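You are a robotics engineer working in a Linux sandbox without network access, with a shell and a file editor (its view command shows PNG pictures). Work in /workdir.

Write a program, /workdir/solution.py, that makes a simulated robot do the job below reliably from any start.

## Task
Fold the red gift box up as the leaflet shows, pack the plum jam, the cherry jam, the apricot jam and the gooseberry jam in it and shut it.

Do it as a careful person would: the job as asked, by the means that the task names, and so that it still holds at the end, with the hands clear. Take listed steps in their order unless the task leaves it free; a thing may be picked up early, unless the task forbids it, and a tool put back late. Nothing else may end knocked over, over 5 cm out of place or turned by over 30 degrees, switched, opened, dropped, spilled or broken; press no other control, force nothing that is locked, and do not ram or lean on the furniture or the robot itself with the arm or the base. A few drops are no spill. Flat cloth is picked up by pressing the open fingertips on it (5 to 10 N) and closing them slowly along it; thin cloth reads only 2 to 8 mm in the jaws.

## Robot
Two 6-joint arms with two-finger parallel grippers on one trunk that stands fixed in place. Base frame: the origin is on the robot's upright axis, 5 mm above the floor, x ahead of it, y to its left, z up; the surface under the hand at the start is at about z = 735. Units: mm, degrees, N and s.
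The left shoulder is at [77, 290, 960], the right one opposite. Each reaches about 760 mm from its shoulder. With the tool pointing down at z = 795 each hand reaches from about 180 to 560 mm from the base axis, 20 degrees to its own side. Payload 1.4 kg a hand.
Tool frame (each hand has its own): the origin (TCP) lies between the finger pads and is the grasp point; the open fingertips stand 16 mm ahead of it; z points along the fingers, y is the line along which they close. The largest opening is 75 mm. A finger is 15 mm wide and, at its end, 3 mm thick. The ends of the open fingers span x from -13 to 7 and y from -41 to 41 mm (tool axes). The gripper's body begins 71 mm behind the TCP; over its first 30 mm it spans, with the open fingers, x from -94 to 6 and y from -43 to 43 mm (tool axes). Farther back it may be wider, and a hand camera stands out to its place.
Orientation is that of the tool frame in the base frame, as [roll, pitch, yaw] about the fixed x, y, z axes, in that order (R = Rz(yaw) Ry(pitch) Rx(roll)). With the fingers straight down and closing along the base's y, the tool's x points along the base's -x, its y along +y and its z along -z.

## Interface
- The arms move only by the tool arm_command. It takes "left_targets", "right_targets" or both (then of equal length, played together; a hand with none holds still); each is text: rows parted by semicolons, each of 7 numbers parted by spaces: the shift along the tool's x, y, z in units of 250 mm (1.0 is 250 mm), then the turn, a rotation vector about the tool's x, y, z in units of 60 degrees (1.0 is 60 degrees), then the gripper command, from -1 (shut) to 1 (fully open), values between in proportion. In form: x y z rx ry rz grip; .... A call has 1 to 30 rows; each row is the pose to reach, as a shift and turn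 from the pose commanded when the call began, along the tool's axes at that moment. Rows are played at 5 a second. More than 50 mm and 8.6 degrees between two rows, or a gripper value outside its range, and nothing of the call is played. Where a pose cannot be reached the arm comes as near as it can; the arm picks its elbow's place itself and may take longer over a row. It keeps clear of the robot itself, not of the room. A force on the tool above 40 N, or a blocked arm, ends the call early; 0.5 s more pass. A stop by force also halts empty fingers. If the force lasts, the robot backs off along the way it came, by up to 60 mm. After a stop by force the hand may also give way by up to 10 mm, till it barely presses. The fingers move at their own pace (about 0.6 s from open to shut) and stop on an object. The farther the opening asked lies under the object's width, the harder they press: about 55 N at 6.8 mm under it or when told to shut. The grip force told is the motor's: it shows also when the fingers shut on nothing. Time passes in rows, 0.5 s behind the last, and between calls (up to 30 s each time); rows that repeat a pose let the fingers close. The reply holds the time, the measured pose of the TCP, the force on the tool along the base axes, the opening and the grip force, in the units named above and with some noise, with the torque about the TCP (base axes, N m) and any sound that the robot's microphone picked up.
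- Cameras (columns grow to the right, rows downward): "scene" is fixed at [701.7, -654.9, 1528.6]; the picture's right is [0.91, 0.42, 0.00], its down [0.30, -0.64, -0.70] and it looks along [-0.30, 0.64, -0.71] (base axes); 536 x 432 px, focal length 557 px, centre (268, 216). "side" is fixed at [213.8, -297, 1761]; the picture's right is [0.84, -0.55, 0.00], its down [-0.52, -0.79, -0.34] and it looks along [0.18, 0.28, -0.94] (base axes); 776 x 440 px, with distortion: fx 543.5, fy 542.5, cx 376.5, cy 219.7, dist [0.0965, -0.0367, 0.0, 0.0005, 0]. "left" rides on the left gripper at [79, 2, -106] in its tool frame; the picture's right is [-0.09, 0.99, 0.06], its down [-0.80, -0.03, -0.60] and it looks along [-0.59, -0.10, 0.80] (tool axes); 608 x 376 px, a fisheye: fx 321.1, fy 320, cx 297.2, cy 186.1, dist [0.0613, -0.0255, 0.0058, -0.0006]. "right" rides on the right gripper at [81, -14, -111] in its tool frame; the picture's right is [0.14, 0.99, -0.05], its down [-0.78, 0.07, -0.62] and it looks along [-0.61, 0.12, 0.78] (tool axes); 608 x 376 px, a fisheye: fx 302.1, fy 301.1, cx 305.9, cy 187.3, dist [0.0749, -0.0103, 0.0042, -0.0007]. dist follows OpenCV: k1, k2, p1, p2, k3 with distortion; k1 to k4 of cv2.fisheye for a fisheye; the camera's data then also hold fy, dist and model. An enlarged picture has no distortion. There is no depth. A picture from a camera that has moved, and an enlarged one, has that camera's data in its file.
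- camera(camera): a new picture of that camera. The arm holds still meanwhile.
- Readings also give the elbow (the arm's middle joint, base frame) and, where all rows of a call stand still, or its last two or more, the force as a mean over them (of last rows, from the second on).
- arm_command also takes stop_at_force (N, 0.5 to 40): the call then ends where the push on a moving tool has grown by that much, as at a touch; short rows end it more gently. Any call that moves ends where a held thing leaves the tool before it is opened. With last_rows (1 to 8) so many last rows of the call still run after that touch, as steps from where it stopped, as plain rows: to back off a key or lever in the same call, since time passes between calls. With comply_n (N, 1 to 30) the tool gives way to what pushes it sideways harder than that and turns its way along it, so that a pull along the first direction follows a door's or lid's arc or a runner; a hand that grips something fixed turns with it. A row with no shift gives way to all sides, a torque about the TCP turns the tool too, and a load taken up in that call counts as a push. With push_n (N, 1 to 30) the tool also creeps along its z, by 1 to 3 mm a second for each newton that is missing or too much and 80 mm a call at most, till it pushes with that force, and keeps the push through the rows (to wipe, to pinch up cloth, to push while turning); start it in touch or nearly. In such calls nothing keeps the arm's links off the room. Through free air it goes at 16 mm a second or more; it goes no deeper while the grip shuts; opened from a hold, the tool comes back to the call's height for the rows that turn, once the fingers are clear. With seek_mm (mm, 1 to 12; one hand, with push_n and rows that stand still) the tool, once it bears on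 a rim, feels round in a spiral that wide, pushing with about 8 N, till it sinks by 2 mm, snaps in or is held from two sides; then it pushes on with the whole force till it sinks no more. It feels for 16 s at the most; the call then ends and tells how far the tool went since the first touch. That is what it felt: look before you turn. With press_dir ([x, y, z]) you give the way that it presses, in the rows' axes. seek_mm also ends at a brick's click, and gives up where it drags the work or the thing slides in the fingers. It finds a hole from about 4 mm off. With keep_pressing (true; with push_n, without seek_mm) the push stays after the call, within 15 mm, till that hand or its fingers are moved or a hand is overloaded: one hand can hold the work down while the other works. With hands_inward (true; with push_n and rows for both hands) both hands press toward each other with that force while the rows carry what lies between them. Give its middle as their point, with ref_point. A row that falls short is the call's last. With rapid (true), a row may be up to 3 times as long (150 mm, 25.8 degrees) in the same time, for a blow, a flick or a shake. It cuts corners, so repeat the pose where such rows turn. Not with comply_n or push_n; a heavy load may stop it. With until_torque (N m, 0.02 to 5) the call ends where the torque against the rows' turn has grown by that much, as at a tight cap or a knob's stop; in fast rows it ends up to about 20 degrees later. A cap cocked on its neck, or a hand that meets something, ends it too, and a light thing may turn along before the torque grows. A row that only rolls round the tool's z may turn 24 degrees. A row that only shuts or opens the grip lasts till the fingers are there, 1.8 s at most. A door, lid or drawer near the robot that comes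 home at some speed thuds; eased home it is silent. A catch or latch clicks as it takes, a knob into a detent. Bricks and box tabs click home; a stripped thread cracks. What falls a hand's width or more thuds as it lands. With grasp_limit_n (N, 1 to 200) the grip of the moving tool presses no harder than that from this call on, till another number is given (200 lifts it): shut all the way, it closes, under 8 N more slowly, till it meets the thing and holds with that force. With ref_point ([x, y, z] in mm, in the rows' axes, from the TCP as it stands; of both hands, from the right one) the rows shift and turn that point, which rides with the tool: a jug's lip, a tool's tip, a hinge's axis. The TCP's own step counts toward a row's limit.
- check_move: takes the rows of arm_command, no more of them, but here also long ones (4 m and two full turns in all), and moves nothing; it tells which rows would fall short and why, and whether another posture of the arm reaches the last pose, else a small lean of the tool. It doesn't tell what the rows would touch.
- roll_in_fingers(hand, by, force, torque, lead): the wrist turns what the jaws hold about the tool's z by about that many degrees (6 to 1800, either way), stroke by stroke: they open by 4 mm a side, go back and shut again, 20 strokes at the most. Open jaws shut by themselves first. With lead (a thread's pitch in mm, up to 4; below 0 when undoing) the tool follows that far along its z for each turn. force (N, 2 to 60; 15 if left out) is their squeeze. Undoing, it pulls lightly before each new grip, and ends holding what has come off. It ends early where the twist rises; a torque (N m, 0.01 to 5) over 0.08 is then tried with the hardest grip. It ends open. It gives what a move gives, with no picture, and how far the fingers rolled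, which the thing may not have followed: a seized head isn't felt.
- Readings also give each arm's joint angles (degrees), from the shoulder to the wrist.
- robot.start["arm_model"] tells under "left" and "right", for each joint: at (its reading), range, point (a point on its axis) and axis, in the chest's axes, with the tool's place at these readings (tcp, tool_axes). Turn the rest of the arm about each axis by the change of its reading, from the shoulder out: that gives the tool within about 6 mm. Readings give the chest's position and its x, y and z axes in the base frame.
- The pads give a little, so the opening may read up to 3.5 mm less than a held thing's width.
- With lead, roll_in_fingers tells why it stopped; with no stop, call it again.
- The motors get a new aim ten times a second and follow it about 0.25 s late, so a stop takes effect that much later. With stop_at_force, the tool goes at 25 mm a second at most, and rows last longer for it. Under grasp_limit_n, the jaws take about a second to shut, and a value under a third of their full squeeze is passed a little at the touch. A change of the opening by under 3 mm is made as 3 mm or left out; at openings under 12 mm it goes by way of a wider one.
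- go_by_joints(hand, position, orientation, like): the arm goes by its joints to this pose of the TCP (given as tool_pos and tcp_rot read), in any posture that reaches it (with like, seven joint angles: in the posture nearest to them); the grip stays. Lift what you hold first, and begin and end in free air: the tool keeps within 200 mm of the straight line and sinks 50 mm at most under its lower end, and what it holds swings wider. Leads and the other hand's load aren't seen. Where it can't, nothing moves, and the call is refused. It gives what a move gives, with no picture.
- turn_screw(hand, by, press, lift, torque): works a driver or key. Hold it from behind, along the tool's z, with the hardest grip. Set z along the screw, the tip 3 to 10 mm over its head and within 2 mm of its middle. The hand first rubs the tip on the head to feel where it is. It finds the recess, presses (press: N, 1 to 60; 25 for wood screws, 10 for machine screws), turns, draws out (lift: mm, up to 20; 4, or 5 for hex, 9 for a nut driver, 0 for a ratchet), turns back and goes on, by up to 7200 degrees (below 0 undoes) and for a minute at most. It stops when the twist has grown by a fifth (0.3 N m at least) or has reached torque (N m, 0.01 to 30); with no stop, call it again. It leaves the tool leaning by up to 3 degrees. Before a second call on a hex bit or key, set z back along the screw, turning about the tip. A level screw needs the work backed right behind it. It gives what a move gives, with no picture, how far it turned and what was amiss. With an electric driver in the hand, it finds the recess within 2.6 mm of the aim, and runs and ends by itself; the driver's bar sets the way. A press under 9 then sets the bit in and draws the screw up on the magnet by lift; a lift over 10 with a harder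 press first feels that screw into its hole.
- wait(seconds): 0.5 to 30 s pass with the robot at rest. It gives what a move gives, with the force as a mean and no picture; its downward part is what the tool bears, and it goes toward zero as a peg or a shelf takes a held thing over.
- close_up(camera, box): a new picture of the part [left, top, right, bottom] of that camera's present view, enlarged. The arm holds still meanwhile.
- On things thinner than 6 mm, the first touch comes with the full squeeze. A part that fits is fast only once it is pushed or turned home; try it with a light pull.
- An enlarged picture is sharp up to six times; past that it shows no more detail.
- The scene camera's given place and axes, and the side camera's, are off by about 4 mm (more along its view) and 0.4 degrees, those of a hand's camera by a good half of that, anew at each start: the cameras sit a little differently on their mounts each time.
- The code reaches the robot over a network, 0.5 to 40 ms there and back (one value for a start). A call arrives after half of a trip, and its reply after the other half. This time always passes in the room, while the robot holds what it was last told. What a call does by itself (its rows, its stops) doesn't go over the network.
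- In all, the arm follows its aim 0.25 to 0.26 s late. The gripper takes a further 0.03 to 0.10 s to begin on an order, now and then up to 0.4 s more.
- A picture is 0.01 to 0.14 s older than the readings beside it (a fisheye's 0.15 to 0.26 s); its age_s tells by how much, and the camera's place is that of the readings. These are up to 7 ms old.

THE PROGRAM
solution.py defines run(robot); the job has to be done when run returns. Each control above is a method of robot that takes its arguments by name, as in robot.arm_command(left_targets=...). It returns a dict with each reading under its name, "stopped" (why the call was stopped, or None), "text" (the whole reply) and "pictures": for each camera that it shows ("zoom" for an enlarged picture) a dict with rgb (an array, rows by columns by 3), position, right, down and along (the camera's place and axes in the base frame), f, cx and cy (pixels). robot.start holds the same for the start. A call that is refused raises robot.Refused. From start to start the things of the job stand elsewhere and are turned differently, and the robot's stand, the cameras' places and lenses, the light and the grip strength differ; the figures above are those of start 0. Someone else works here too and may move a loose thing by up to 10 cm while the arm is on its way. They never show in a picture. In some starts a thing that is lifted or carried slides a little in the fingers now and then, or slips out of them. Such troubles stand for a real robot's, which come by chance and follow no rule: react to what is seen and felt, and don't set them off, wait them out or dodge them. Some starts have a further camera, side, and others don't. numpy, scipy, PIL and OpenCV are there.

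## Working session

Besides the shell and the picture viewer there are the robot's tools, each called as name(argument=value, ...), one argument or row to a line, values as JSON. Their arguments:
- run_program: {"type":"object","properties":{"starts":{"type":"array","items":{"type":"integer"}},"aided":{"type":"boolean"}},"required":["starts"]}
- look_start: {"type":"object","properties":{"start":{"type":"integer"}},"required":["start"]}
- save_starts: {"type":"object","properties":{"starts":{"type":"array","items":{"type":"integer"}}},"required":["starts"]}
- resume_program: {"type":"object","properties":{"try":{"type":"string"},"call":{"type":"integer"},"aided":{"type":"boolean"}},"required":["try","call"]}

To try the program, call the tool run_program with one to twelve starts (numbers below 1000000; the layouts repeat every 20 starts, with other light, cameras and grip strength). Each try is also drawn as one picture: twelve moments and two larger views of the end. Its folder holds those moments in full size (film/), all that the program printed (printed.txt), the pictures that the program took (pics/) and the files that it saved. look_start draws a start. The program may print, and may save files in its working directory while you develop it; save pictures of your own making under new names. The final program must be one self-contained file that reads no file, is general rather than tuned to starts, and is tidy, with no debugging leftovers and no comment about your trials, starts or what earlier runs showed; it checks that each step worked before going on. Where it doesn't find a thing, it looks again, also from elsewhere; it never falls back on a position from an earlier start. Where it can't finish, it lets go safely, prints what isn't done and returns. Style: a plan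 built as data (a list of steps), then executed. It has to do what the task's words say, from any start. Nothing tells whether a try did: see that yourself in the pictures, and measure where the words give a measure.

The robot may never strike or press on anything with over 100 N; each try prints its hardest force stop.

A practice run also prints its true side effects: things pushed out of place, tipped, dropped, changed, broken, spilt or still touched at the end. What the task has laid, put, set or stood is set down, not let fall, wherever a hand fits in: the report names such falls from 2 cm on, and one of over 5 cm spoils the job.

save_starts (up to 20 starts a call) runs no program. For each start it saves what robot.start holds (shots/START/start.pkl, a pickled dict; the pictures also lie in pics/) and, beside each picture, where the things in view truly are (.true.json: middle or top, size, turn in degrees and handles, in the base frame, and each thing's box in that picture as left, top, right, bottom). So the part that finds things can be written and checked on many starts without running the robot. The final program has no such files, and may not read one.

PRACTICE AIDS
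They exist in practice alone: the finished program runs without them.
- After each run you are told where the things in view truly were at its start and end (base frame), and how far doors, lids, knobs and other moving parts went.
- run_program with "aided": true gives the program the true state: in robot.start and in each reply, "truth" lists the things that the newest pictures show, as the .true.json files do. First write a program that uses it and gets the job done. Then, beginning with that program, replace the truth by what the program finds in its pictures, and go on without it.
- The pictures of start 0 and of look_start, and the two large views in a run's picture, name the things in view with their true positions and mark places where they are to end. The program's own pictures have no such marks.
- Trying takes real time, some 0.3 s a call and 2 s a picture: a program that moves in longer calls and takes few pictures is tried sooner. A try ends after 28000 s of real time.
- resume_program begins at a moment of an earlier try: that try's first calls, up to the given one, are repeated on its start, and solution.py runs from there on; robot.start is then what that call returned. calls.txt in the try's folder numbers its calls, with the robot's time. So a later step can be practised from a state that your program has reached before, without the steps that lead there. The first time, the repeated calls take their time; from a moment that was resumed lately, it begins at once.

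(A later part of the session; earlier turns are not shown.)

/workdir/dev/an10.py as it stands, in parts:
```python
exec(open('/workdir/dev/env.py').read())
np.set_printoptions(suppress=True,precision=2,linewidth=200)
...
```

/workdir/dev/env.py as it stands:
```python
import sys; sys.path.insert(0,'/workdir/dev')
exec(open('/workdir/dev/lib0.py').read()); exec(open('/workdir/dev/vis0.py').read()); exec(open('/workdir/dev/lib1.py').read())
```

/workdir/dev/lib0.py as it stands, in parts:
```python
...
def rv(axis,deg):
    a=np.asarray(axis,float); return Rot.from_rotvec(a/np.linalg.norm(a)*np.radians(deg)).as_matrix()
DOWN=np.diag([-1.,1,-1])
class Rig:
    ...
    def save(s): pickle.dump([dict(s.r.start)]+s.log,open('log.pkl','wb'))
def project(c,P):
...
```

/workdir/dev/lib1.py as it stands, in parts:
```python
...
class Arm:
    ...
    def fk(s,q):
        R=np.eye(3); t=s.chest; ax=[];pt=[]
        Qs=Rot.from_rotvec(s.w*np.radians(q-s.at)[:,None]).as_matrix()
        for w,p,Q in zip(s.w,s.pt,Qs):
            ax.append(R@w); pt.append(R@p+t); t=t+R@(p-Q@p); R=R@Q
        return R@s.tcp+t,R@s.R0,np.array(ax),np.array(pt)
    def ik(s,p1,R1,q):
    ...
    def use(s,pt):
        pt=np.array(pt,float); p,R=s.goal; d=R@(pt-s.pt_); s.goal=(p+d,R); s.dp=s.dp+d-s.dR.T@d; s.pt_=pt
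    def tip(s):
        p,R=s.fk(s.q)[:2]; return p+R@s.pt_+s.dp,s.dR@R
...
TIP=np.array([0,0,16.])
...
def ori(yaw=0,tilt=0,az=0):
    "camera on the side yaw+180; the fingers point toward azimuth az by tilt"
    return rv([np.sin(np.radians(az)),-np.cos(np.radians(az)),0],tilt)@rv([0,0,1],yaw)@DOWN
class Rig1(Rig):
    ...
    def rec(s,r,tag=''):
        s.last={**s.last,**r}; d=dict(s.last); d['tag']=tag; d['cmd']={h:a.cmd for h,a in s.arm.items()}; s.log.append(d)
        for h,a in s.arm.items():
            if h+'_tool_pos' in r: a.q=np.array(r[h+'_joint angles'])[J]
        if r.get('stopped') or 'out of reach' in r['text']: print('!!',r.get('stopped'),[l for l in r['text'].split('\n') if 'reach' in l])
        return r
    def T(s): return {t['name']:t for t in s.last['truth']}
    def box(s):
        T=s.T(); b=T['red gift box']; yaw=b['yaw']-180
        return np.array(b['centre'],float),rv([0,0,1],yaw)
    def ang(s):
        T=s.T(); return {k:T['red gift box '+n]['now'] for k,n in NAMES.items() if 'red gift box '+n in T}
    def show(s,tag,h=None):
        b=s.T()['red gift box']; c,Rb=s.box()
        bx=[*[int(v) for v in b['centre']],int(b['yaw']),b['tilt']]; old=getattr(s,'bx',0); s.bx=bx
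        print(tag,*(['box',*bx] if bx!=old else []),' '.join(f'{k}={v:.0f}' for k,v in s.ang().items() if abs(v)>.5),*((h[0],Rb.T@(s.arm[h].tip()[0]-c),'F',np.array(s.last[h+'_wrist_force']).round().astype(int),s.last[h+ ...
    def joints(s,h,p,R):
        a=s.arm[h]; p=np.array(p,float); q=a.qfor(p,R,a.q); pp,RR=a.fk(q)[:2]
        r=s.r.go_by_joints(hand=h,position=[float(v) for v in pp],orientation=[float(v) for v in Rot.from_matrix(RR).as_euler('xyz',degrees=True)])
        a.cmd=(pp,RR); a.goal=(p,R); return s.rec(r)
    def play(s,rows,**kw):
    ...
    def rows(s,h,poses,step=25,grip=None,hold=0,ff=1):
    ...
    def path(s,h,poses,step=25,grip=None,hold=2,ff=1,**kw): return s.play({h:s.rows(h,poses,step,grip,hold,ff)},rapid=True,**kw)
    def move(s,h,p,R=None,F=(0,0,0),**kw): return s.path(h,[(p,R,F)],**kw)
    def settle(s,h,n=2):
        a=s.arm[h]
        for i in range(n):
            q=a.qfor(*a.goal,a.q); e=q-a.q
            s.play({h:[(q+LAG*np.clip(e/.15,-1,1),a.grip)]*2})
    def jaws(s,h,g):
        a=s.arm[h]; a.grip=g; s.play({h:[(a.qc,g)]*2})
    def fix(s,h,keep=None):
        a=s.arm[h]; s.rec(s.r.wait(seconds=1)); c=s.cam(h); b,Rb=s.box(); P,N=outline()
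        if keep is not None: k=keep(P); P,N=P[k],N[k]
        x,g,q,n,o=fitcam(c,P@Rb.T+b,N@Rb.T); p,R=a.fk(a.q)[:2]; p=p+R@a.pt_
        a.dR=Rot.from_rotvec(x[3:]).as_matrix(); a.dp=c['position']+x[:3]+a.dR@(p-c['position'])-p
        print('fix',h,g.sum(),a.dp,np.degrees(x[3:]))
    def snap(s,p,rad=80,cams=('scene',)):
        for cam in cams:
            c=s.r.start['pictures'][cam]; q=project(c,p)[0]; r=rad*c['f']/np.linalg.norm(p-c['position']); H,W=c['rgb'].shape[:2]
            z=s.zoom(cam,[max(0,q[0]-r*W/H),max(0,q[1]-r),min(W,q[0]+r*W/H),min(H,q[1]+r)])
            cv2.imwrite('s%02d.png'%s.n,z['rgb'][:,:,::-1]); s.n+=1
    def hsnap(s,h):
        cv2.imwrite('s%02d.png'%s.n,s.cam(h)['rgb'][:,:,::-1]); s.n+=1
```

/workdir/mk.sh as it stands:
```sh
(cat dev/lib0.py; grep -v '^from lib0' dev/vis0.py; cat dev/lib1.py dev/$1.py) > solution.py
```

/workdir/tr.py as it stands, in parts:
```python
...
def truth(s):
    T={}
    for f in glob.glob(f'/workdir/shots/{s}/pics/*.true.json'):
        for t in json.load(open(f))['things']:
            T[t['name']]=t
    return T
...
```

run_program(
  starts=[0],
  aided=true,
)

```text
start 0: the program ran to its end; ended at 53 s after 39 calls; force stops 0; side effects: none; picture: runs/019_start0/film.png
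truly, at the start (base frame, mm): red gift box middle [324.0, 86.0, 736.0], turned 172.0 degrees; plum jam middle [549.0, 5.0, 762.0], turned -7.0 degrees; red gift box inside top [324.0, 85.0, 738.0], turned 172.0 degrees; cherry jam middle [508.0, -134.0, 762.0], turned -163.0 degrees; apricot jam middle [525.0, -67.0, 762.0], turned -78.0 degrees; gooseberry jam middle [574.0, 80.0, 762.0], turned -99.0 degrees; red gift box front wall middle [339.0, 187.0, 736.0], turned to -0.0 degrees (shut 90.0, open 0.0); red gift box wall top middle [343.0, 216.0, 736.0], turned to -0.0 degrees (shut 90.0, open 0.0); red gift box right side middle [208.0, 103.0, 736.0], turned to 0.0 degrees (shut 90.0, open 0.0); red gift box right front ear middle [223.0, 205.0, 736.0], turned to -0.0 degrees (shut 90.0, open 0.0); red gift box inner wall middle [347.0, 244.0, 736.0], turned to -0.0 degrees (shut 90.0, open 0.0); red gift box left side middle [440.0, 69.0, 736.0], turned to 0.0 degrees (shut 90.0, open 0.0); red gift box back wall middle [309.0, -15.0, 736.0], turned to -0.0 degrees (shut 90.0, open 0.0); red gift box left front ear middle [455.0, 170.0, 736.0], turned to -0.0 degrees (shut 90.0, open 0.0); red gift box right back ear middle [193.0, 3.0, 736.0], turned to 0.0 degrees (shut 90.0, open 0.0); red gift box left back ear middle [425.0, -32.0, 736.0], turned to 0.0 degrees (shut 90.0, open 0.0)
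truly, at the end (base frame, mm): red gift box middle [323.0, 87.0, 736.0], turned 172.0 degrees; plum jam middle [549.0, 5.0, 762.0], turned -7.0 degrees; red gift box inside top [322.0, 85.0, 738.0], turned 172.0 degrees; cherry jam middle [508.0, -134.0, 762.0], turned -163.0 degrees; apricot jam middle [525.0, -67.0, 762.0], turned -78.0 degrees; gooseberry jam middle [574.0, 80.0, 762.0], turned -99.0 degrees; red gift box right front ear middle [222.0, 205.0, 736.0], turned to 0.0 degrees (shut 90.0, open 0.0); red gift box front wall middle [338.0, 188.0, 736.0], turned to 0.0 degrees (shut 90.0, open 0.0); red gift box wall top middle [342.0, 217.0, 736.0], turned to -0.0 degrees (shut 90.0, open 0.0); red gift box right side middle [207.0, 104.0, 736.0], turned to 0.0 degrees (shut 90.0, open 0.0); red gift box inner wall middle [346.0, 245.0, 736.0], turned to -0.0 degrees (shut 90.0, open 0.0); red gift box left front ear middle [453.0, 171.0, 741.0], turned to -0.0 degrees (shut 90.0, open 0.0); red gift box right back ear middle [192.0, 3.0, 736.0], turned to 0.0 degrees (shut 90.0, open 0.0); red gift box back wall middle [308.0, -14.0, 736.0], turned to -0.0 degrees (shut 90.0, open 0.0); red gift box left side middle [438.0, 70.0, 741.0], turned to 10.3 degrees (shut 90.0, open 0.0); red gift box left back ear middle [423.0, -31.0, 741.0], turned to 0.0 degrees (shut 90.0, open 0.0)
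truly, parts that move: red gift box front wall turns from 90 (shut) to 0 (open) degrees: -0 at the start, -0 to -0 on the way, 0 at the end; red gift box wall top turns from 90 (shut) to 0 (open) degrees: -0 at the start, -0 to -0 on the way, -0 at the end; red gift box right side turns from 90 (shut) to 0 (open) degrees: 0 at the start, 0 to 0 on the way, 0 at the end; red gift box right front ear turns from 90 (shut) to 0 (open) degrees: -0 at the start, -0 to -0 on the way, 0 at the end; red gift box inner wall turns from 90 (shut) to 0 (open) degrees: -0 at the start, -0 to -0 on the way, -0 at the end; red gift box left side turns from 90 (shut) to 0 (open) degrees: 0 at the start, 0 to 29.7 on the way, 10.3 at the end; red gift box back wall turns from 90 (shut) to 0 (open) degrees: -0 at the start, -0 to -0 on the way, -0 at the end; red gift box left front ear turns from 90 (shut) to 0 (open) degrees: -0 at the start, -0 to -0 on the way, -0 at the end
fix left 93 [ 1.2 -2.2 -3.1] [ 0.5  0.9 -2.4]
down box 324 86 736 172 0  l [69.3 11.3 -0.7] F [ 0  0 10] 74.8
shut box 325 86 736 171 0  l [70.4 12.5  0.1] F [ 4 -2  5] 64.1
press  l [69.2 12.2 -3. ] F [-3  1 21] 64.1
(3 0 g63.8 f15)(0 4 g63.5 f15)(-3 8 g63.5 f13)(-6 12 g63.2 f12)(-9 16 g62.9 f11)(-12 19 g62.6 f9)(-15 23 g61.2 f10)(-18 26 g60.9 f9)(-21 30 g59.4 f9)(-24 10 g42.3 f0)(-27 10 g27.3 f0)
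open box 324 86 736 171 0 LS=10 l [80.  11.2 -1.2] F [ 3 -2 15] 73.9
open box 323 87 736 172 0 LS=10 l [77.5 13.1 70.7] F [ 1  1 -3] 75.1
fix left 200 [ 3.  -3.  -6.7] [-0.2  1.8 -2.6]
!! None ["left hand out of reach, approached as far as the arm can: row 5 (row 5: the arm would meet the robot's body; short by 17.0 mm and 0.0 degrees)"]
!! None ["left hand out of reach, approached as far as the arm can: row 1 (row 1: the arm would meet the robot's body; short by 4.0 mm and 1.0 degrees)"]
down LS=10 l [-53.7  46.5  55.8] F [1 2 2] 75.1
shut LS=10 l [-35.9  78.2 112.7] F [ 0 -2 -2] 44.9
press LS=10 l [-87.8  95.8  87. ] F [0 0 2] 
(3 0 g0.0 f0)
open LS=10 l [-106.8   91.    91.5] F [ 1  0 -1] 74.5
open LS=10 l [-63.9  74.1 190. ] F [ 1  0 -3] 74.5
```

```bash
cd /workdir && cat > dev/an11.py <<'EOF'
exec(open('/workdir/dev/env.py').read())
sys.path.insert(0,'/workdir'); from tr import truth
out=[]
for s in range(20):
    z=truth(s)['red gift box']['centre'][2]
    X,Y=np.meshgrid(np.arange(800,-1,-4.),np.arange(640,-641,-4.),indexing='ij')
    acc=np.zeros(X.shape+(3,),np.uint8)
    s2=[k for k in range(20,420,21) if k%20==s][0]
    for ss,cam in((s2,'scene'),(s,'scene'),(s2,'side'),(s,'side')):
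        c=pickle.load(open(f'shots/{ss}/start.pkl','rb'))['pictures'][cam]
        q=project(c,np.stack([X,Y,X*0+z],-1).reshape(-1,3)).reshape(X.shape+(2,)).astype(np.float32); H,W=c['rgb'].shape[:2]
        m=(q[...,0]>0)&(q[...,0]<W-1)&(q[...,1]>0)&(q[...,1]<H-1)
        im=cv2.remap(c['rgb'],q[...,0],q[...,1],cv2.INTER_LINEAR); acc[m]=im[m]
    acc=acc[...,::-1].copy(); cv2.line(acc,(0,160),(320,160),(0,255,255),1); cv2.putText(acc,str(s),(3,16),0,.6,(0,255,255),2); out.append(acc)
cv2.imwrite('m.png',np.vstack([np.hstack(out[i:i+4]) for i in range(0,20,4)]))
EOF
python3 dev/an11.py
```

```text
(no output)
```

View /workdir/m.png

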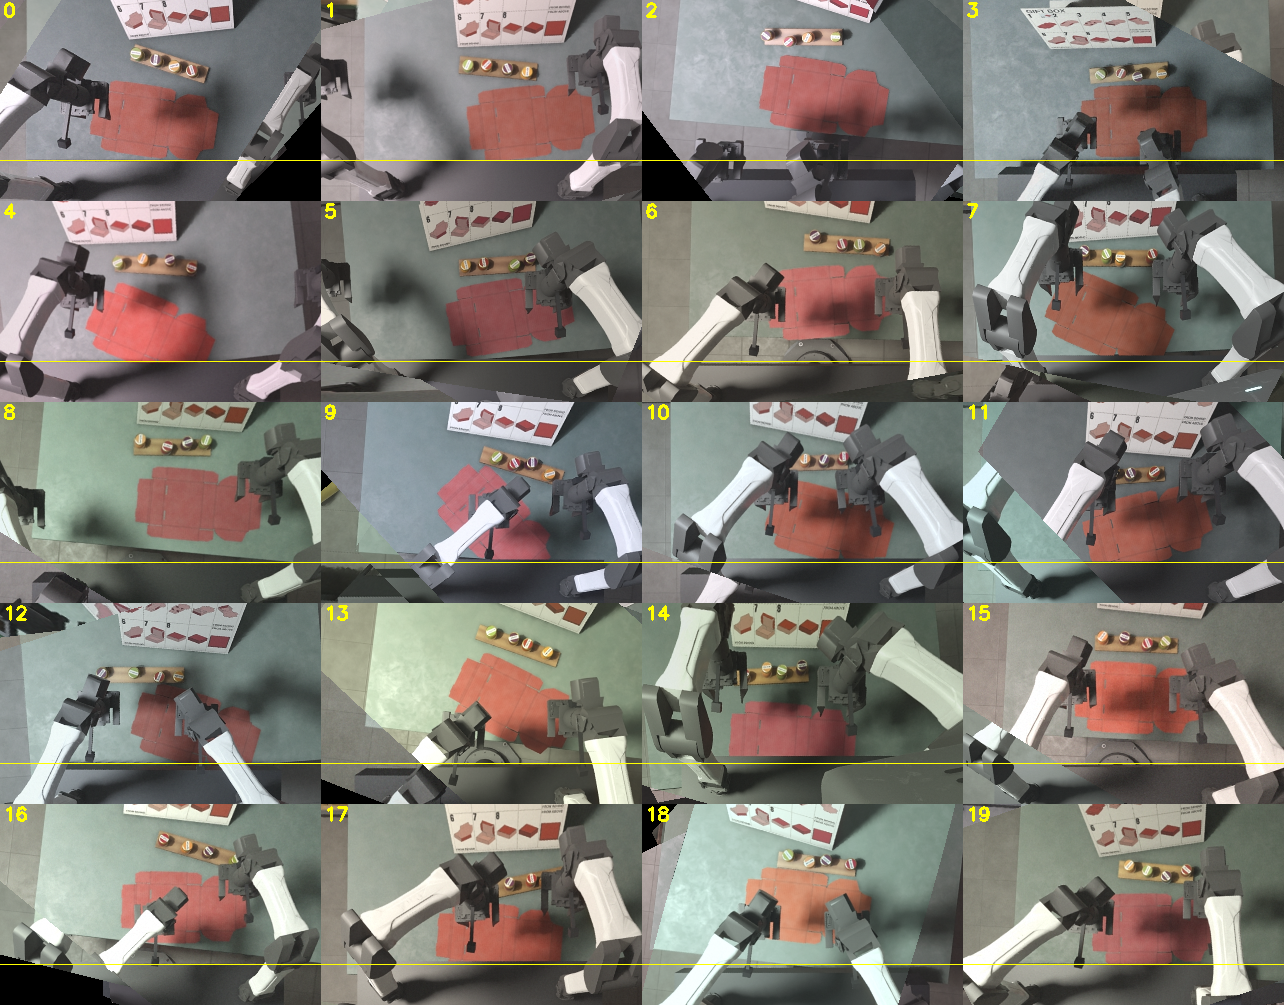

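```bash
cd /workdir && cat > dev/e4.py <<'EOF'
def run(robot):
    g=Rig1(robot); L,R='left','right'; a=g.arm[L]
    g.joints(L,[330,200,900],DOWN)
    W=lambda u,v,z:g.box()[0]+g.box()[1]@[u,v,z]
    Rb=g.box()[1]
    for it,(sg,N,Pz) in enumerate(((1,20,28),(1,20,28),(1,20,28))):
        O=lambda t,k=5:Rb@rv([0,1,0],t*sg)@ori(-90,k,-90)
        if it==0: a.use(TIP); g.path(L,[(W(60*sg,100,130),O(0))],grip=1); g.fix(L)
        v=10; a.use([0,-38.5*sg,16]); P=(0,0,-Pz); nm='LS' if sg>0 else 'RS'; th=g.ang()[nm]
        if th>60: break
        u0=91.5+51.3*np.cos(np.radians(th))-72
        g.move(L,W(u0*sg,v,14+th),O(3),grip=1); g.settle(L,1)
        g.move(L,W(u0*sg,v,1.5),F=(0,0,-6),step=3); p=a.tip()[0]; g.show('down',L)
        g.move(L,p,F=(0,0,-6),grip=-1,grasp_limit_n=6,hold=5); g.show('shut',L)
        g.move(L,p,F=P,grip=-1); g.show('press',L)
        g0=g.last['left_finger_gap']; a.use([0,(-g0/2-1)*sg,16]); p=a.goal[0]
        for t in range(3,-46,-3):
            a.use([0,(-g.last['left_finger_gap']/2-1)*sg,16])
            g.move(L,p,O(t),F=P,hold=0,grasp_limit_n=N); print(f'({t} {g.ang()[nm]:.0f} g{g.last["left_finger_gap"]} f{g.last["left_finger_force"]:.0f} u{(Rb.T@(a.tip()[0]-g.box()[0]))[0]:.0f})',end='')
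            if t in(3,-12,-27): g.hsnap(L)
            if g.last['left_finger_gap']<35: break
        print(); g.jaws(L,1); g.show('open',L)
        a.use([0,-38.5*sg,16]); g.move(L,p,F=(0,0,0)); g.move(L,p+[0,0,70]);  g.show('open',L)
    g.rec(robot.wait(seconds=30)); g.show('wait')
    g.save()
EOF
sh mk.sh e4
```

```text
(no output)
```

run_program(
  starts=[0],
  aided=true,
)

```text
start 0: the program ran to its end; ended at 92 s after 37 calls; force stops 0; side effects: none; picture: runs/020_start0/film.png
truly, at the start (base frame, mm): red gift box middle [324.0, 86.0, 736.0], turned 172.0 degrees; plum jam middle [549.0, 5.0, 762.0], turned -7.0 degrees; red gift box inside top [324.0, 85.0, 738.0], turned 172.0 degrees; cherry jam middle [508.0, -134.0, 762.0], turned -163.0 degrees; apricot jam middle [525.0, -67.0, 762.0], turned -78.0 degrees; gooseberry jam middle [574.0, 80.0, 762.0], turned -99.0 degrees; red gift box front wall middle [339.0, 187.0, 736.0], turned to -0.0 degrees (shut 90.0, open 0.0); red gift box wall top middle [343.0, 216.0, 736.0], turned to -0.0 degrees (shut 90.0, open 0.0); red gift box right side middle [208.0, 103.0, 736.0], turned to 0.0 degrees (shut 90.0, open 0.0); red gift box right front ear middle [223.0, 205.0, 736.0], turned to -0.0 degrees (shut 90.0, open 0.0); red gift box inner wall middle [347.0, 244.0, 736.0], turned to -0.0 degrees (shut 90.0, open 0.0); red gift box left side middle [440.0, 69.0, 736.0], turned to 0.0 degrees (shut 90.0, open 0.0); red gift box back wall middle [309.0, -15.0, 736.0], turned to -0.0 degrees (shut 90.0, open 0.0); red gift box left front ear middle [455.0, 170.0, 736.0], turned to -0.0 degrees (shut 90.0, open 0.0); red gift box right back ear middle [193.0,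 3.0, 736.0], turned to 0.0 degrees (shut 90.0, open 0.0); red gift box left back ear middle [425.0, -32.0, 736.0], turned to 0.0 degrees (shut 90.0, open 0.0)
truly, at the end (base frame, mm): red gift box middle [303.0, 88.0, 736.0], turned 174.0 degrees; plum jam middle [549.0, 5.0, 762.0], turned -7.0 degrees; red gift box inside top [303.0, 87.0, 738.0], turned 174.0 degrees; cherry jam middle [508.0, -134.0, 762.0], turned -163.0 degrees; apricot jam middle [525.0, -67.0, 762.0], turned -78.0 degrees; gooseberry jam middle [574.0, 80.0, 762.0], turned -99.0 degrees; red gift box left side middle [419.0, 76.0, 736.0], turned to 0.0 degrees (shut 90.0, open 0.0); red gift box left front ear middle [430.0, 178.0, 736.0], turned to 0.0 degrees (shut 90.0, open 0.0); red gift box left back ear middle [409.0, -25.0, 736.0], turned to 0.1 degrees (shut 90.0, open 0.0); jam board middle [546.0, -39.0, 739.0], turned -108.0 degrees; red gift box front wall middle [313.0, 190.0, 736.0], turned to 0.0 degrees (shut 90.0, open 0.0); red gift box wall top middle [316.0, 219.0, 736.0], turned to 0.0 degrees (shut 90.0, open 0.0); red gift box back wall middle [292.0, -13.0, 736.0], turned to -0.0 degrees (shut 90.0, open 0.0); red gift box inner wall middle [319.0, 247.0, 736.0], turned to 0.0 degrees (shut 90.0, open 0.0); red gift box left lid wing middle [388.0, -124.0, 736.0], turned to 0.0 degrees (shut 90.0, open 0.0); red gift box lid middle [282.0, -110.0, 736.0], turned to 0.0 degrees (shut 90.0, open 0.0)
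truly, parts that move: red gift box front wall turns from 90 (shut) to 0 (open) degrees: -0 at the start, -0 to -0 on the way, 0 at the end; red gift box wall top turns from 90 (shut) to 0 (open) degrees: -0 at the start, -0 to -0 on the way, 0 at the end; red gift box right side turns from 90 (shut) to 0 (open) degrees: 0 at the start, 0 to 0 on the way, 0 at the end; red gift box right front ear turns from 90 (shut) to 0 (open) degrees: -0 at the start, -0 to -0 on the way, -0 at the end; red gift box inner wall turns from 90 (shut) to 0 (open) degrees: -0 at the start, -0 to -0 on the way, 0 at the end; red gift box left side turns from 90 (shut) to 0 (open) degrees: 0 at the start, 0 to 1.3 on the way, 0 at the end; red gift box back wall turns from 90 (shut) to 0 (open) degrees: -0 at the start, -0 to -0 on the way, -0 at the end; red gift box left front ear turns from 90 (shut) to 0 (open) degrees: -0 at the start, -0 to -0 on the way, 0 at the end
fix left 96 [ 1.1 -2.  -2.8] [ 0.4  0.9 -2.4]
down box 324 86 736 172 0  l [68.2 12.2  0.2] F [-2  1  8] 74.8
shut box 320 86 736 172 0 LS=1 l [78.2 12.6  0.8] F [ 1 -1  5] 49.6
press box 317 86 736 172 0  l [82.8 11.8 -3.5] F [-1  0 26] 38.0
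(3 -0 g37.4 f17 u100)(0 -0 g22.3 f0 u92)
open  l [115.4   9.7  -2.4] F [ 2 -2 22] 74.5
open box 316 87 736 172 0  l [94.5 14.2 69.7] F [-1  0 -2] 75.1
down  l [70.3 11.7  0.2] F [0 0 9] 74.8
shut box 315 87 736 172 0 LS=1 l [77.3 12.1  0.5] F [ 1 -2  5] 52.2
press box 313 87 736 173 0  l [80.6  9.  -3. ] F [-3  1 26] 41.5
(3 -0 g41.2 f17 u96)(0 -0 g29.0 f0 u89)
open  l [110.6   7.   -2.1] F [ 2  0 24] 74.5
open box 312 87 736 173 0  l [90.2 12.8 71.6] F [ 0  0 -2] 75.1
down  l [67.7 11.4  0.3] F [-2  1  9] 74.8
shut box 308 87 736 173 0 LS=1 l [78.1 10.   0.7] F [ 2 -1  3] 48.4
press box 304 88 736 174 0  l [85.   7.1 -3.1] F [ 0 -2 25] 32.5
(3 -0 g32.2 f16 u104)
open  l [122.8   4.3  -3.5] F [ 2  0 23] 74.5
open box 303 88 736 174 0  l [96.8 11.4 70.4] F [-1  1 -2] 75.1
wait
```

```bash
cd /workdir && python3 - <<'EOF'
s=open('dev/e4.py').read()
s=s.replace("""F=(0,0,-6),step=3); p=a.tip()[0]; g.show('down',L)
        g.move(L,p,F=(0,0,-6),grip=-1,grasp_limit_n=6,hold=5); g.show('shut',L)
        g.move(L,p,F=P,grip=-1); g.show('press',L)""","""F=P,step=3); p=a.goal[0]; g.show('down',L)
        g.move(L,p,F=P,grip=-1,grasp_limit_n=10,hold=5); g.show('shut',L)""").replace('(1,20,28)','(1,16,30)')
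open('dev/e4.py','w').write(s)
EOF
sh mk.sh e4
```

```text
(no output)
```

run_program(
  starts=[0],
  aided=true,
)

```text
start 0: the program ran to its end; ended at 123 s after 72 calls; force stops 0; side effects: none; picture: runs/021_start0/film.png
truly, at the start (base frame, mm): red gift box middle [324.0, 86.0, 736.0], turned 172.0 degrees; plum jam middle [549.0, 5.0, 762.0], turned -7.0 degrees; red gift box inside top [324.0, 85.0, 738.0], turned 172.0 degrees; cherry jam middle [508.0, -134.0, 762.0], turned -163.0 degrees; apricot jam middle [525.0, -67.0, 762.0], turned -78.0 degrees; gooseberry jam middle [574.0, 80.0, 762.0], turned -99.0 degrees; red gift box front wall middle [339.0, 187.0, 736.0], turned to -0.0 degrees (shut 90.0, open 0.0); red gift box wall top middle [343.0, 216.0, 736.0], turned to -0.0 degrees (shut 90.0, open 0.0); red gift box right side middle [208.0, 103.0, 736.0], turned to 0.0 degrees (shut 90.0, open 0.0); red gift box right front ear middle [223.0, 205.0, 736.0], turned to -0.0 degrees (shut 90.0, open 0.0); red gift box inner wall middle [347.0, 244.0, 736.0], turned to -0.0 degrees (shut 90.0, open 0.0); red gift box left side middle [440.0, 69.0, 736.0], turned to 0.0 degrees (shut 90.0, open 0.0); red gift box back wall middle [309.0, -15.0, 736.0], turned to -0.0 degrees (shut 90.0, open 0.0); red gift box left front ear middle [455.0, 170.0, 736.0], turned to -0.0 degrees (shut 90.0, open 0.0); red gift box right back ear middle [193.0, 3.0, 736.0], turned to 0.0 degrees (shut 90.0, open 0.0); red gift box left back ear middle [425.0, -32.0, 736.0], turned to 0.0 degrees (shut 90.0, open 0.0)
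truly, at the end (base frame, mm): red gift box middle [307.0, 89.0, 736.0], turned 171.0 degrees; plum jam middle [549.0, 5.0, 762.0], turned -7.0 degrees; red gift box inside top [307.0, 87.0, 738.0], turned 171.0 degrees; cherry jam middle [508.0, -134.0, 762.0], turned -163.0 degrees; apricot jam middle [525.0, -67.0, 762.0], turned -78.0 degrees; gooseberry jam middle [574.0, 80.0, 762.0], turned -99.0 degrees; red gift box left side middle [414.0, 71.0, 755.0], turned to 47.9 degrees (shut 90.0, open 0.0); red gift box left front ear middle [430.0, 172.0, 755.0], turned to 0.0 degrees (shut 90.0, open 0.0); red gift box left back ear middle [398.0, -29.0, 755.0], turned to 0.0 degrees (shut 90.0, open 0.0); red gift box front wall middle [323.0, 190.0, 736.0], turned to 0.1 degrees (shut 90.0, open 0.0); red gift box wall top middle [328.0, 218.0, 736.0], turned to -0.0 degrees (shut 90.0, open 0.0); red gift box back wall middle [291.0, -12.0, 736.0], turned to 0.0 degrees (shut 90.0, open 0.0); red gift box inner wall middle [332.0, 246.0, 736.0], turned to -0.0 degrees (shut 90.0, open 0.0); jam board middle [546.0, -39.0, 739.0], turned -108.0 degrees; red gift box right side middle [191.0, 107.0, 736.0], turned to 0.0 degrees (shut 90.0, open 0.0); red gift box left lid wing middle [380.0, -128.0, 736.0], turned to 0.0 degrees (shut 90.0, open 0.0)
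truly, parts that move: red gift box front wall turns from 90 (shut) to 0 (open) degrees: -0 at the start, -0 to 0.1 on the way, 0.1 at the end; red gift box wall top turns from 90 (shut) to 0 (open) degrees: -0 at the start, -0 to -0 on the way, -0 at the end; red gift box right side turns from 90 (shut) to 0 (open) degrees: 0 at the start, 0 to 0 on the way, 0 at the end; red gift box right front ear turns from 90 (shut) to 0 (open) degrees: -0 at the start, -0 to 0.1 on the way, 0.1 at the end; red gift box inner wall turns from 90 (shut) to 0 (open) degrees: -0 at the start, -0 to -0 on the way, -0 at the end; red gift box left side turns from 90 (shut) to 0 (open) degrees: 0 at the start, 0 to 99 on the way, 47.9 at the end; red gift box back wall turns from 90 (shut) to 0 (open) degrees: -0 at the start, -0 to -0 on the way, 0 at the end; red gift box left front ear turns from 90 (shut) to 0 (open) degrees: -0 at the start, -0 to -0 on the way, 0 at the end
fix left 96 [ 1.1 -2.  -2.8] [ 0.4  0.9 -2.4]
down box 324 86 736 172 0  l [69.4 12.2 -6.1] F [-3  0 31] 74.5
shut box 326 86 736 171 0  l [68.4 12.5 -3.9] F [-6  1 27] 67.6
(3 -0 g67.6 f16 u72)(0 4 g67.3 f16 u70)(-3 8 g67.3 f14 u69)(-6 12 g67.0 f13 u68)(-9 16 g66.4 f16 u67)(-12 20 g66.1 f14 u67)(-15 23 g65.8 f12 u66)(-18 28 g65.2 f14 u65)(-21 31 g64.7 f11 u65)(-24 31 g51.9 f9 u71)(-27 32 g46.7 f13 u80)(-30 33 g46.4 f13 u82)(-33 36 g46.4 f13 u82)(-36 39 g46.4 f12 u79)(-39 42 g46.4 f13 u78)(-42 44 g46.4 f12 u78)(-45 47 g46.4 f13 u78)
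open box 317 88 736 171 0 LS=19 l [86.8  8.1 -0.3] F [ 6  0 27] 73.1
open box 316 88 736 171 0 LS=19 l [84.6 11.3 72.1] F [-1  1 -3] 75.1
down LS=19 l [63.4 12.6 -6. ] F [-7  0 31] 74.2
shut box 317 87 736 171 0 LS=19 l [63.9 13.8 -4. ] F [-6  1 27] 70.8
(3 19 g68.7 f14 u67)(0 24 g67.9 f11 u66)(-3 28 g67.3 f15 u65)(-6 32 g66.7 f11 u63)(-9 37 g65.8 f14 u62)(-12 41 g65.0 f9 u63)(-15 45 g62.3 f11 u62)(-18 50 g60.6 f10 u63)(-21 50 g51.9 f7 u69)(-24 50 g45.5 f6 u77)(-27 52 g44.7 f14 u80)(-30 55 g44.7 f12 u79)(-33 58 g44.1 f9 u79)(-36 61 g44.1 f16 u78)(-39 64 g44.1 f16 u77)(-42 66 g44.1 f16 u77)(-45 69 g43.5 f13 u76)
open box 307 89 736 171 0 LS=34 l [85.8  9.7  0.9] F [ 6  0 26] 73.1
open box 305 89 736 171 0 LS=34 l [82.2  9.7 74.2] F [ 1  1 -3] 75.1
down LS=34 l [56.1 14.5 -6.9] F [-7  0 31] 74.2
shut box 307 89 736 171 0 LS=34 l [56.1 13.3 -3.8] F [-3 -1 28] 71.0
(3 34 g71.0 f12 u58)(0 47 g64.4 f5 u54)(-3 70 g47.8 f4 u50)(-6 85 g37.4 f0 u49)(-9 99 g30.4 f15 u51)
open LS=48 l [70.2 12.1  0.1] F [ 5 -1 24] 74.2
open LS=48 l [63.5  8.  72.1] F [ 2 -1 -2] 75.1
wait LS=48
```

```bash
cd /workdir && cat > dev/e5.py <<'EOF'
def run(robot):
    g=Rig1(robot); L,R='left','right'; a=g.arm[L]
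    W=lambda u,v,z:g.box()[0]+g.box()[1]@[u,v,z]
    Rb=g.box()[1]; O=lambda t,k=5:Rb@rv([0,1,0],t)@ori(-90,k,-90)
    a.dp=np.array([1.1,-2,-2.8]); a.dR=rv([0,0,1],-2.4)@rv([0,1,0],.9)
    g.joints(L,W(100,10,80),O(3))
    v=10; P=(0,0,-25)
    for t,gap,w in((-9,30,0),(-9,30,30),(-9,30,90),(-20,12,0),(-35,8,0),(-35,8,30)):
        a.use([0,-38.5,16]); th=g.ang()['LS']
        g.move(L,W(53,v,14),O(0),grip=1); g.settle(L,1)
        g.move(L,W(53,v,1.5),F=P,step=3); p=a.goal[0]; rows=[]
        for f in np.linspace(0,1,12)[1:]:
            gg=75+(gap-75)*f; a.use([0,-gg/2-1,16]); rows+=g.rows(L,[(p,O(t*f),P)],grip=gg/37.5-1)
        g.play({L:rows+rows[-1:]*2},grasp_limit_n=12); g.show('fold',L)
        for i in range(w//30): g.rec(robot.wait(seconds=30))
        g.play({L:rows[::-1]}); g.jaws(L,1)
        a.use([0,-38.5,16]); a.goal=(p,O(0)); g.move(L,p,F=(0,0,0)); g.move(L,p+[0,0,14]);  g.show(f'  wait {w} open')
    g.rec(robot.wait(seconds=30)); g.show('wait')
    g.save()
EOF
sh mk.sh e5
```

```text
(no output)
```

resume_program(
  try="021_start0",
  call=71,
  aided=true,
)

```text
start 0: the program ran to its end; ended at 379 s after 55 calls; force stops 0; side effects: the hand isn't clear of jam box; picture: runs/022_start0/film.png
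truly, at the start (base frame, mm): red gift box middle [324.0, 86.0, 736.0], turned 172.0 degrees; plum jam middle [549.0, 5.0, 762.0], turned -7.0 degrees; red gift box inside top [324.0, 85.0, 738.0], turned 172.0 degrees; cherry jam middle [508.0, -134.0, 762.0], turned -163.0 degrees; apricot jam middle [525.0, -67.0, 762.0], turned -78.0 degrees; gooseberry jam middle [574.0, 80.0, 762.0], turned -99.0 degrees; red gift box front wall middle [339.0, 187.0, 736.0], turned to -0.0 degrees (shut 90.0, open 0.0); red gift box wall top middle [343.0, 216.0, 736.0], turned to -0.0 degrees (shut 90.0, open 0.0); red gift box right side middle [208.0, 103.0, 736.0], turned to 0.0 degrees (shut 90.0, open 0.0); red gift box right front ear middle [223.0, 205.0, 736.0], turned to -0.0 degrees (shut 90.0, open 0.0); red gift box inner wall middle [347.0, 244.0, 736.0], turned to -0.0 degrees (shut 90.0, open 0.0); red gift box left side middle [440.0, 69.0, 736.0], turned to 0.0 degrees (shut 90.0, open 0.0); red gift box back wall middle [309.0, -15.0, 736.0], turned to -0.0 degrees (shut 90.0, open 0.0); red gift box left front ear middle [455.0, 170.0, 736.0], turned to -0.0 degrees (shut 90.0, open 0.0); red gift box right back ear middle [193.0, 3.0, 736.0], turned to 0.0 degrees (shut 90.0, open 0.0); red gift box left back ear middle [425.0, -32.0, 736.0], turned to 0.0 degrees (shut 90.0, open 0.0)
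truly, at the end (base frame, mm): red gift box middle [302.0, 88.0, 736.0], turned 172.0 degrees; plum jam middle [549.0, 5.0, 762.0], turned -7.0 degrees; red gift box inside top [301.0, 87.0, 738.0], turned 172.0 degrees; cherry jam middle [508.0, -134.0, 762.0], turned -163.0 degrees; apricot jam middle [525.0, -67.0, 762.0], turned -78.0 degrees; gooseberry jam middle [574.0, 80.0, 762.0], turned -99.0 degrees; red gift box left side middle [394.0, 74.0, 762.0], turned to 86.3 degrees (shut 90.0, open 0.0); red gift box left front ear middle [413.0, 175.0, 761.0], turned to -8.0 degrees (shut 90.0, open 0.0); red gift box left back ear middle [383.0, -26.0, 761.0], turned to -8.2 degrees (shut 90.0, open 0.0); red gift box front wall middle [317.0, 189.0, 736.0], turned to 0.0 degrees (shut 90.0, open 0.0); red gift box wall top middle [321.0, 218.0, 736.0], turned to -0.0 degrees (shut 90.0, open 0.0); red gift box back wall middle [287.0, -13.0, 736.0], turned to 0.0 degrees (shut 90.0, open 0.0); red gift box inner wall middle [325.0, 246.0, 736.0], turned to -0.0 degrees (shut 90.0, open 0.0); jam board middle [546.0, -39.0, 739.0], turned -108.0 degrees; red gift box right side middle [186.0, 106.0, 736.0], turned to 0.0 degrees (shut 90.0, open 0.0); red gift box left lid wing middle [377.0, -128.0, 736.0], turned to 0.0 degrees (shut 90.0, open 0.0)
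truly, parts that move: red gift box front wall turns from 90 (shut) to 0 (open) degrees: -0 at the start, -0 to 0.1 on the way, 0 at the end; red gift box wall top turns from 90 (shut) to 0 (open) degrees: -0 at the start, -0 to -0 on the way, -0 at the end; red gift box right side turns from 90 (shut) to 0 (open) degrees: 0 at the start, 0 to 0.1 on the way, 0 at the end; red gift box right front ear turns from 90 (shut) to 0 (open) degrees: -0 at the start, -0 to 0.1 on the way, 0 at the end; red gift box inner wall turns from 90 (shut) to 0 (open) degrees: -0 at the start, -0 to -0 on the way, -0 at the end; red gift box left side turns from 90 (shut) to 0 (open) degrees: 0 at the start, 0 to 145 on the way, 86.3 at the end; red gift box back wall turns from 90 (shut) to 0 (open) degrees: -0 at the start, -0 to -0 on the way, 0 at the end; red gift box left front ear turns from 90 (shut) to 0 (open) degrees: -0 at the start, -20.2 to 0.4 on the way, -8 at the end
fold box 302 88 736 172 0 LS=101 l [52.8 12.7 -2.1] F [ 2  0 20] 33.9
  wait 0 open LS=52
fold LS=104 l [48.8 10.5 -1.8] F [ 3 -1 21] 39.4
  wait 30 open LS=61
fold LS=103 l [49.5 10.2 -2.5] F [ 2 -2 20] 37.4
  wait 90 open LS=61
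fold LS=135 l [49.7 10.9 -0.6] F [ 4 -1 22] 30.4
  wait 0 open LS=69 LFE=-1 LBE=-1
fold LS=141 LFE=-11 LBE=-11 l [48.4 11.8 -4.1] F [ 0  0 25] 20.9
  wait 0 open LS=76
fold box 302 88 736 171 0 LS=139 LFE=-6 LBE=-6 l [47.5 12.4 -3.3] F [-2  0 27] 23.8
  wait 30 open box 302 88 736 172 0 LS=86 LFE=-8 LBE=-8
wait LS=86 LFE=-8 LBE=-8
```

```bash
cd /workdir && cat > dev/e6.py <<'EOF'
import re
def run(robot):
    g=Rig1(robot); L,R='left','right'; a=g.arm[L]; b=g.arm[R]; rs=np.random.RandomState(1); out=[]
    g.joints(L,[350,250,900],DOWN); g.joints(R,[250,-550,950],DOWN)
    def ask(poses):
        p0,R0=a.cmd; rows=[]
        for p,Rr in poses:
            p=np.array(p)-Rr@TIP
            rows.append(' '.join('%.5f'%x for x in [*(R0.T@(p-p0)/250),*(np.degrees(Rot.from_matrix(R0.T@Rr).as_rotvec())/60),a.grip]))
        return robot.check_move(left_targets='; '.join(rows))['text']
    def feas(arm,p,Rr):
        q=arm.ik(np.array(p,float),Rr,arm.q); return arm.miss<.3
    t0=time.time(); n=0
    while n<160:
        y=rs.uniform(-50,200); Rr=ori(rs.uniform(-170,70),rs.uniform(0,35),rs.uniform(0,360)); z=rs.uniform(738,800)
        if not(feas(a,[340,y,z],Rr) and feas(a,[170,y,z],Rr)): continue
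        t=ask([([340,y,z+100],Rr),([340,y,z],Rr),([100,y,z],Rr)]); out.append(('body',np.array([340,y,z]),np.array([100,y,z]),Rr,None,t)); n+=1
        if n<4: print(t)
    print(time.time()-t0)
    for k in range(14):
        while 1:
            p=np.array([rs.uniform(290,420),rs.uniform(-160,-20),rs.uniform(800,860)]); Rr=ori(rs.uniform(-60,150),rs.uniform(0,40),rs.uniform(0,180))
            if feas(b,p,Rr):
                try: g.joints(R,p,Rr); break
                except robot.Refused as e: pass
        n=0
        while n<25:
            p1=p+[rs.uniform(-70,70),0,rs.uniform(-50,60)]; p0=p1+[0,330,0]; Rr=ori(rs.uniform(-150,60),rs.uniform(0,40),rs.uniform(-200,20))
            if not(feas(a,p0,Rr) and feas(a,p1+[0,60,0],Rr)): continue
            t=ask([(p0,Rr),(p1,Rr)]); out.append(('arm',p0,p1,Rr,b.q.copy(),t)); n+=1
    print(t); pickle.dump((dict(robot.start),a.q,out),open('cm.pkl','wb'))
EOF
sh mk.sh e6
```

```text
(no output)
```

run_program(
  starts=[2],
  aided=true,
)

```text
start 2: the program ran to its end; ended at 29 s after 526 calls; force stops 0; side effects: none; picture: runs/023_start2/film.png
truly, at the start (base frame, mm): red gift box middle [430.0, -27.0, 746.0], turned 171.0 degrees; plum jam middle [665.0, 123.0, 774.0], turned -128.0 degrees; red gift box inside top [430.0, -28.0, 748.0], turned 171.0 degrees; cherry jam middle [643.0, 38.0, 774.0], turned 130.0 degrees; apricot jam middle [658.0, -33.0, 774.0], turned -27.0 degrees; gooseberry jam middle [662.0, -141.0, 774.0], turned 88.0 degrees; red gift box right back ear middle [299.0, -109.0, 746.0], turned to 0.0 degrees (shut 90.0, open 0.0); red gift box right lid wing middle [293.0, -210.0, 746.0], turned to 0.0 degrees (shut 90.0, open 0.0); red gift box right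 front ear middle [331.0, 93.0, 746.0], turned to -0.0 degrees (shut 90.0, open 0.0); red gift box back wall middle [414.0, -128.0, 746.0], turned to -0.0 degrees (shut 90.0, open 0.0); red gift box lid middle [399.0, -224.0, 746.0], turned to 0.0 degrees (shut 90.0, open 0.0); red gift box right side middle [314.0, -9.0, 746.0], turned to 0.0 degrees (shut 90.0, open 0.0); red gift box inner wall middle [455.0, 131.0, 746.0], turned to -0.0 degrees (shut 90.0, open 0.0); red gift box wall top middle [451.0, 103.0, 746.0], turned to -0.0 degrees (shut 90.0, open 0.0); red gift box front wall middle [446.0, 74.0, 746.0], turned to -0.0 degrees (shut 90.0, open 0.0); red gift box lid flap middle [385.0, -315.0, 746.0], turned to 0.0 degrees (shut 90.0, open 0.0)
truly, at the end (base frame, mm): red gift box middle [430.0, -27.0, 746.0], turned 171.0 degrees; plum jam middle [665.0, 123.0, 774.0], turned -128.0 degrees; red gift box inside top [430.0, -28.0, 748.0], turned 171.0 degrees; cherry jam middle [643.0, 38.0, 774.0], turned 130.0 degrees; apricot jam middle [658.0, -33.0, 774.0], turned -27.0 degrees; gooseberry jam middle [662.0, -141.0, 774.0], turned 88.0 degrees; red gift box back wall middle [414.0, -128.0, 746.0], turned to -0.0 degrees (shut 90.0, open 0.0); red gift box right back ear middle [299.0, -109.0, 746.0], turned to 0.0 degrees (shut 90.0, open 0.0); red gift box lid middle [399.0, -224.0, 746.0], turned to 0.0 degrees (shut 90.0, open 0.0); red gift box right lid wing middle [293.0, -210.0, 746.0], turned to 0.0 degrees (shut 90.0, open 0.0); red gift box right side middle [314.0, -9.0, 746.0], turned to 0.0 degrees (shut 90.0, open 0.0); red gift box left back ear middle [530.0, -146.0, 746.0], turned to 0.0 degrees (shut 90.0, open 0.0); red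 gift box left lid wing middle [504.0, -243.0, 746.0], turned to 0.0 degrees (shut 90.0, open 0.0); red gift box lid flap middle [385.0, -315.0, 746.0], turned to 0.0 degrees (shut 90.0, open 0.0); red gift box left side middle [546.0, -45.0, 746.0], turned to 0.0 degrees (shut 90.0, open 0.0); red gift box inner wall middle [455.0, 131.0, 746.0], turned to -0.0 degrees (shut 90.0, open 0.0)
truly, parts that move: red gift box right back ear turns from 90 (shut) to 0 (open) degrees: 0 at the start, 0 to 0 on the way, 0 at the end; red gift box right lid wing turns from 90 (shut) to 0 (open) degrees: 0 at the start, 0 to 0 on the way, 0 at the end; red gift box right front ear turns from 90 (shut) to 0 (open) degrees: -0 at the start, -0 to -0 on the way, -0 at the end; red gift box back wall turns from 90 (shut) to 0 (open) degrees: -0 at the start, -0 to -0 on the way, -0 at the end; red gift box lid turns from 90 (shut) to 0 (open) degrees: 0 at the start, 0 to 0 on the way, 0 at the end; red gift box right side turns from 90 (shut) to 0 (open) degrees: 0 at the start, 0 to 0 on the way, 0 at the end; red gift box inner wall turns from 90 (shut) to 0 (open) degrees: -0 at the start, -0 to -0 on the way, -0 at the end; red gift box wall top turns from 90 (shut) to 0 (open) degrees: -0 at the start, -0 to -0 on the way, -0 at the end
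left hand would fall short: row 3 (row 3: the arm would meet the robot's body; short by 73.0 mm and 0.0 degrees; no clear posture reaches the last pose from here)
left hand would fall short: row 1, 3 (row 1: joint 4 at its end (1 is at the shoulder); short by 14.0 mm and 6.0 degrees; no clear posture reaches the last pose from here)
left hand would fall short: row 3 (row 3: the arm would meet the robot's body; short by 171.0 mm and 0.0 degrees; no clear posture reaches the last pose from here)
16.38650608062744
left hand would fall short: row 2 (row 2: joint 4 at its end (1 is at the shoulder); short by 59.0 mm and 0.0 degrees; no clear posture reaches the last pose from here; it does with the tool turned by [-8.0, -13.0, 2.0] degrees about the base axes)
```

```bash
cd /workdir && cat > dev/an12.py <<'EOF'
exec(open('/workdir/dev/env.py').read())
import re
st,qa,out=pickle.load(open('runs/023_start2/cm.pkl','rb')); a=Arm('left',st); b=Arm('right',st)
p,R,ax,pt=a.fk(np.array([0,0,90,90,90,0.]));print(a.rng.T); print(p,R.round(2),ax.round(2),pt,sep='\n')
D=[]
for kind,p0,p1,Rr,qb,t in out:
    m=re.match(r'left hand would fall short: row (\d) \(row \d: the arm would meet (.*?); short by ([\d.]+) mm and ([\d.]+)',t)
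    if not m or int(m[1])!=(3 if kind=='body' else 2): continue
    d=(p0-p1)/np.linalg.norm(p0-p1); p=p1+d*float(m[3]); q=a.ik(p,Rr,qa); D.append((m[2],p,Rr,q,qb,float(m[4])))
print(len(D),sum(d[0]=='the other arm' for d in D),max(d[5] for d in D))
pickle.dump(D,open('dev/cm.pkl','wb'))
for d in D[:25]: print(d[0][-4:],d[1].round(),'z',d[2][:,2].round(1),'x',d[2][:,0].round(1))
EOF
python3 dev/an12.py
```

```text
[[-148.  -88.    2.  -88.    2. -118.]
 [ 173.  118.  175.   88.  178.  118.]]
[ 281.   300.  1043.7]
[[-1.  0. -0.]
 [ 0.  1.  0.]
 [ 0.  0. -1.]]
[[ 0.  0. -1.]
 [ 0.  1.  0.]
 [ 0.  1.  0.]
 [ 0.  1.  0.]
 [ 1. -0. -0.]
 [ 0. -0.  1.]]
[[  60.   300.   919.1]
 [  80.   299.9  960. ]
 [  80.   299.9 1224. ]
 [ 325.   300.  1284. ]
 [ 364.5  300.1 1209.9]
 [ 325.   300.  1174.7]]
403 254 0.0
body [173.  54. 747.] z [-0.  0. -1.] x [-1.  -0.1  0. ]
body [271.  55. 740.] z [ 0.1 -0.1 -1. ] x [-1.   0.1 -0.1]
body [241. 118. 750.] z [ 0.2  0.3 -0.9] x [-0.4  0.9  0.2]
body [215. 150. 792.] z [-0.1 -0.2 -1. ] x [-0.5 -0.9  0.2]
body [321.  29. 785.] z [ 0.5  0.1 -0.9] x [-0.9  0.1 -0.5]
body [205. 197. 744.] z [ 0.  -0.2 -1. ] x [-1.  -0.2 -0. ]
body [224.  62. 746.] z [-0.   0.2 -1. ] x [-0.7 -0.7 -0.1]
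body [198. -37. 781.] z [-0.1 -0.  -1. ] x [-0.8  0.5  0. ]
body [207.  84. 774.] z [ 0.3 -0.1 -1. ] x [-0.9  0.2 -0.3]
body [278. 176. 763.] z [ 0.  -0.1 -1. ] x [ 0.7  0.7 -0. ]
body [217.  -9. 783.] z [ 0.  -0.2 -1. ] x [-0.6 -0.8  0.2]
body [177. 171. 755.] z [-0.3  0.4 -0.9] x [-0.9  0.3  0.4]
body [202. 174. 777.] z [-0.3 -0.5 -0.8] x [-0.4  0.8 -0.3]
body [202. -21. 763.] z [-0.2 -0.1 -1. ] x [-0.5 -0.8  0.2]
body [259.  -7. 742.] z [-0.2 -0.5 -0.8] x [ 0.7  0.5 -0.5]
body [236. 139. 746.] z [-0.1 -0.5 -0.8] x [-1.  -0.1  0.2]
body [258. -45. 791.] z [ 0.  0. -1.] x [1.  0.3 0. ]
body [282.  85. 755.] z [ 0.3  0.3 -0.9] x [-0.8  0.6 -0.1]
body [206.   8. 784.] z [ 0.2 -0.2 -1. ] x [-0.9 -0.4 -0.1]
body [278.  89. 741.] z [ 0.  0. -1.] x [0.7 0.7 0. ]
body [222. -23. 739.] z [-0.4 -0.2 -0.9] x [ 0.4  0.9 -0.3]
body [289. 136. 791.] z [ 0.3 -0.1 -0.9] x [0.5 0.8 0.1]
body [248.  10. 748.] z [ 0.2 -0.3 -0.9] x [-0.6  0.7 -0.4]
body [248. -45. 773.] z [-0.2 -0.2 -1. ] x [ 0.9  0.4 -0.3]
body [194. 136. 761.] z [ 0.1  0.1 -1. ] x [-1.   0.2 -0.1]
```

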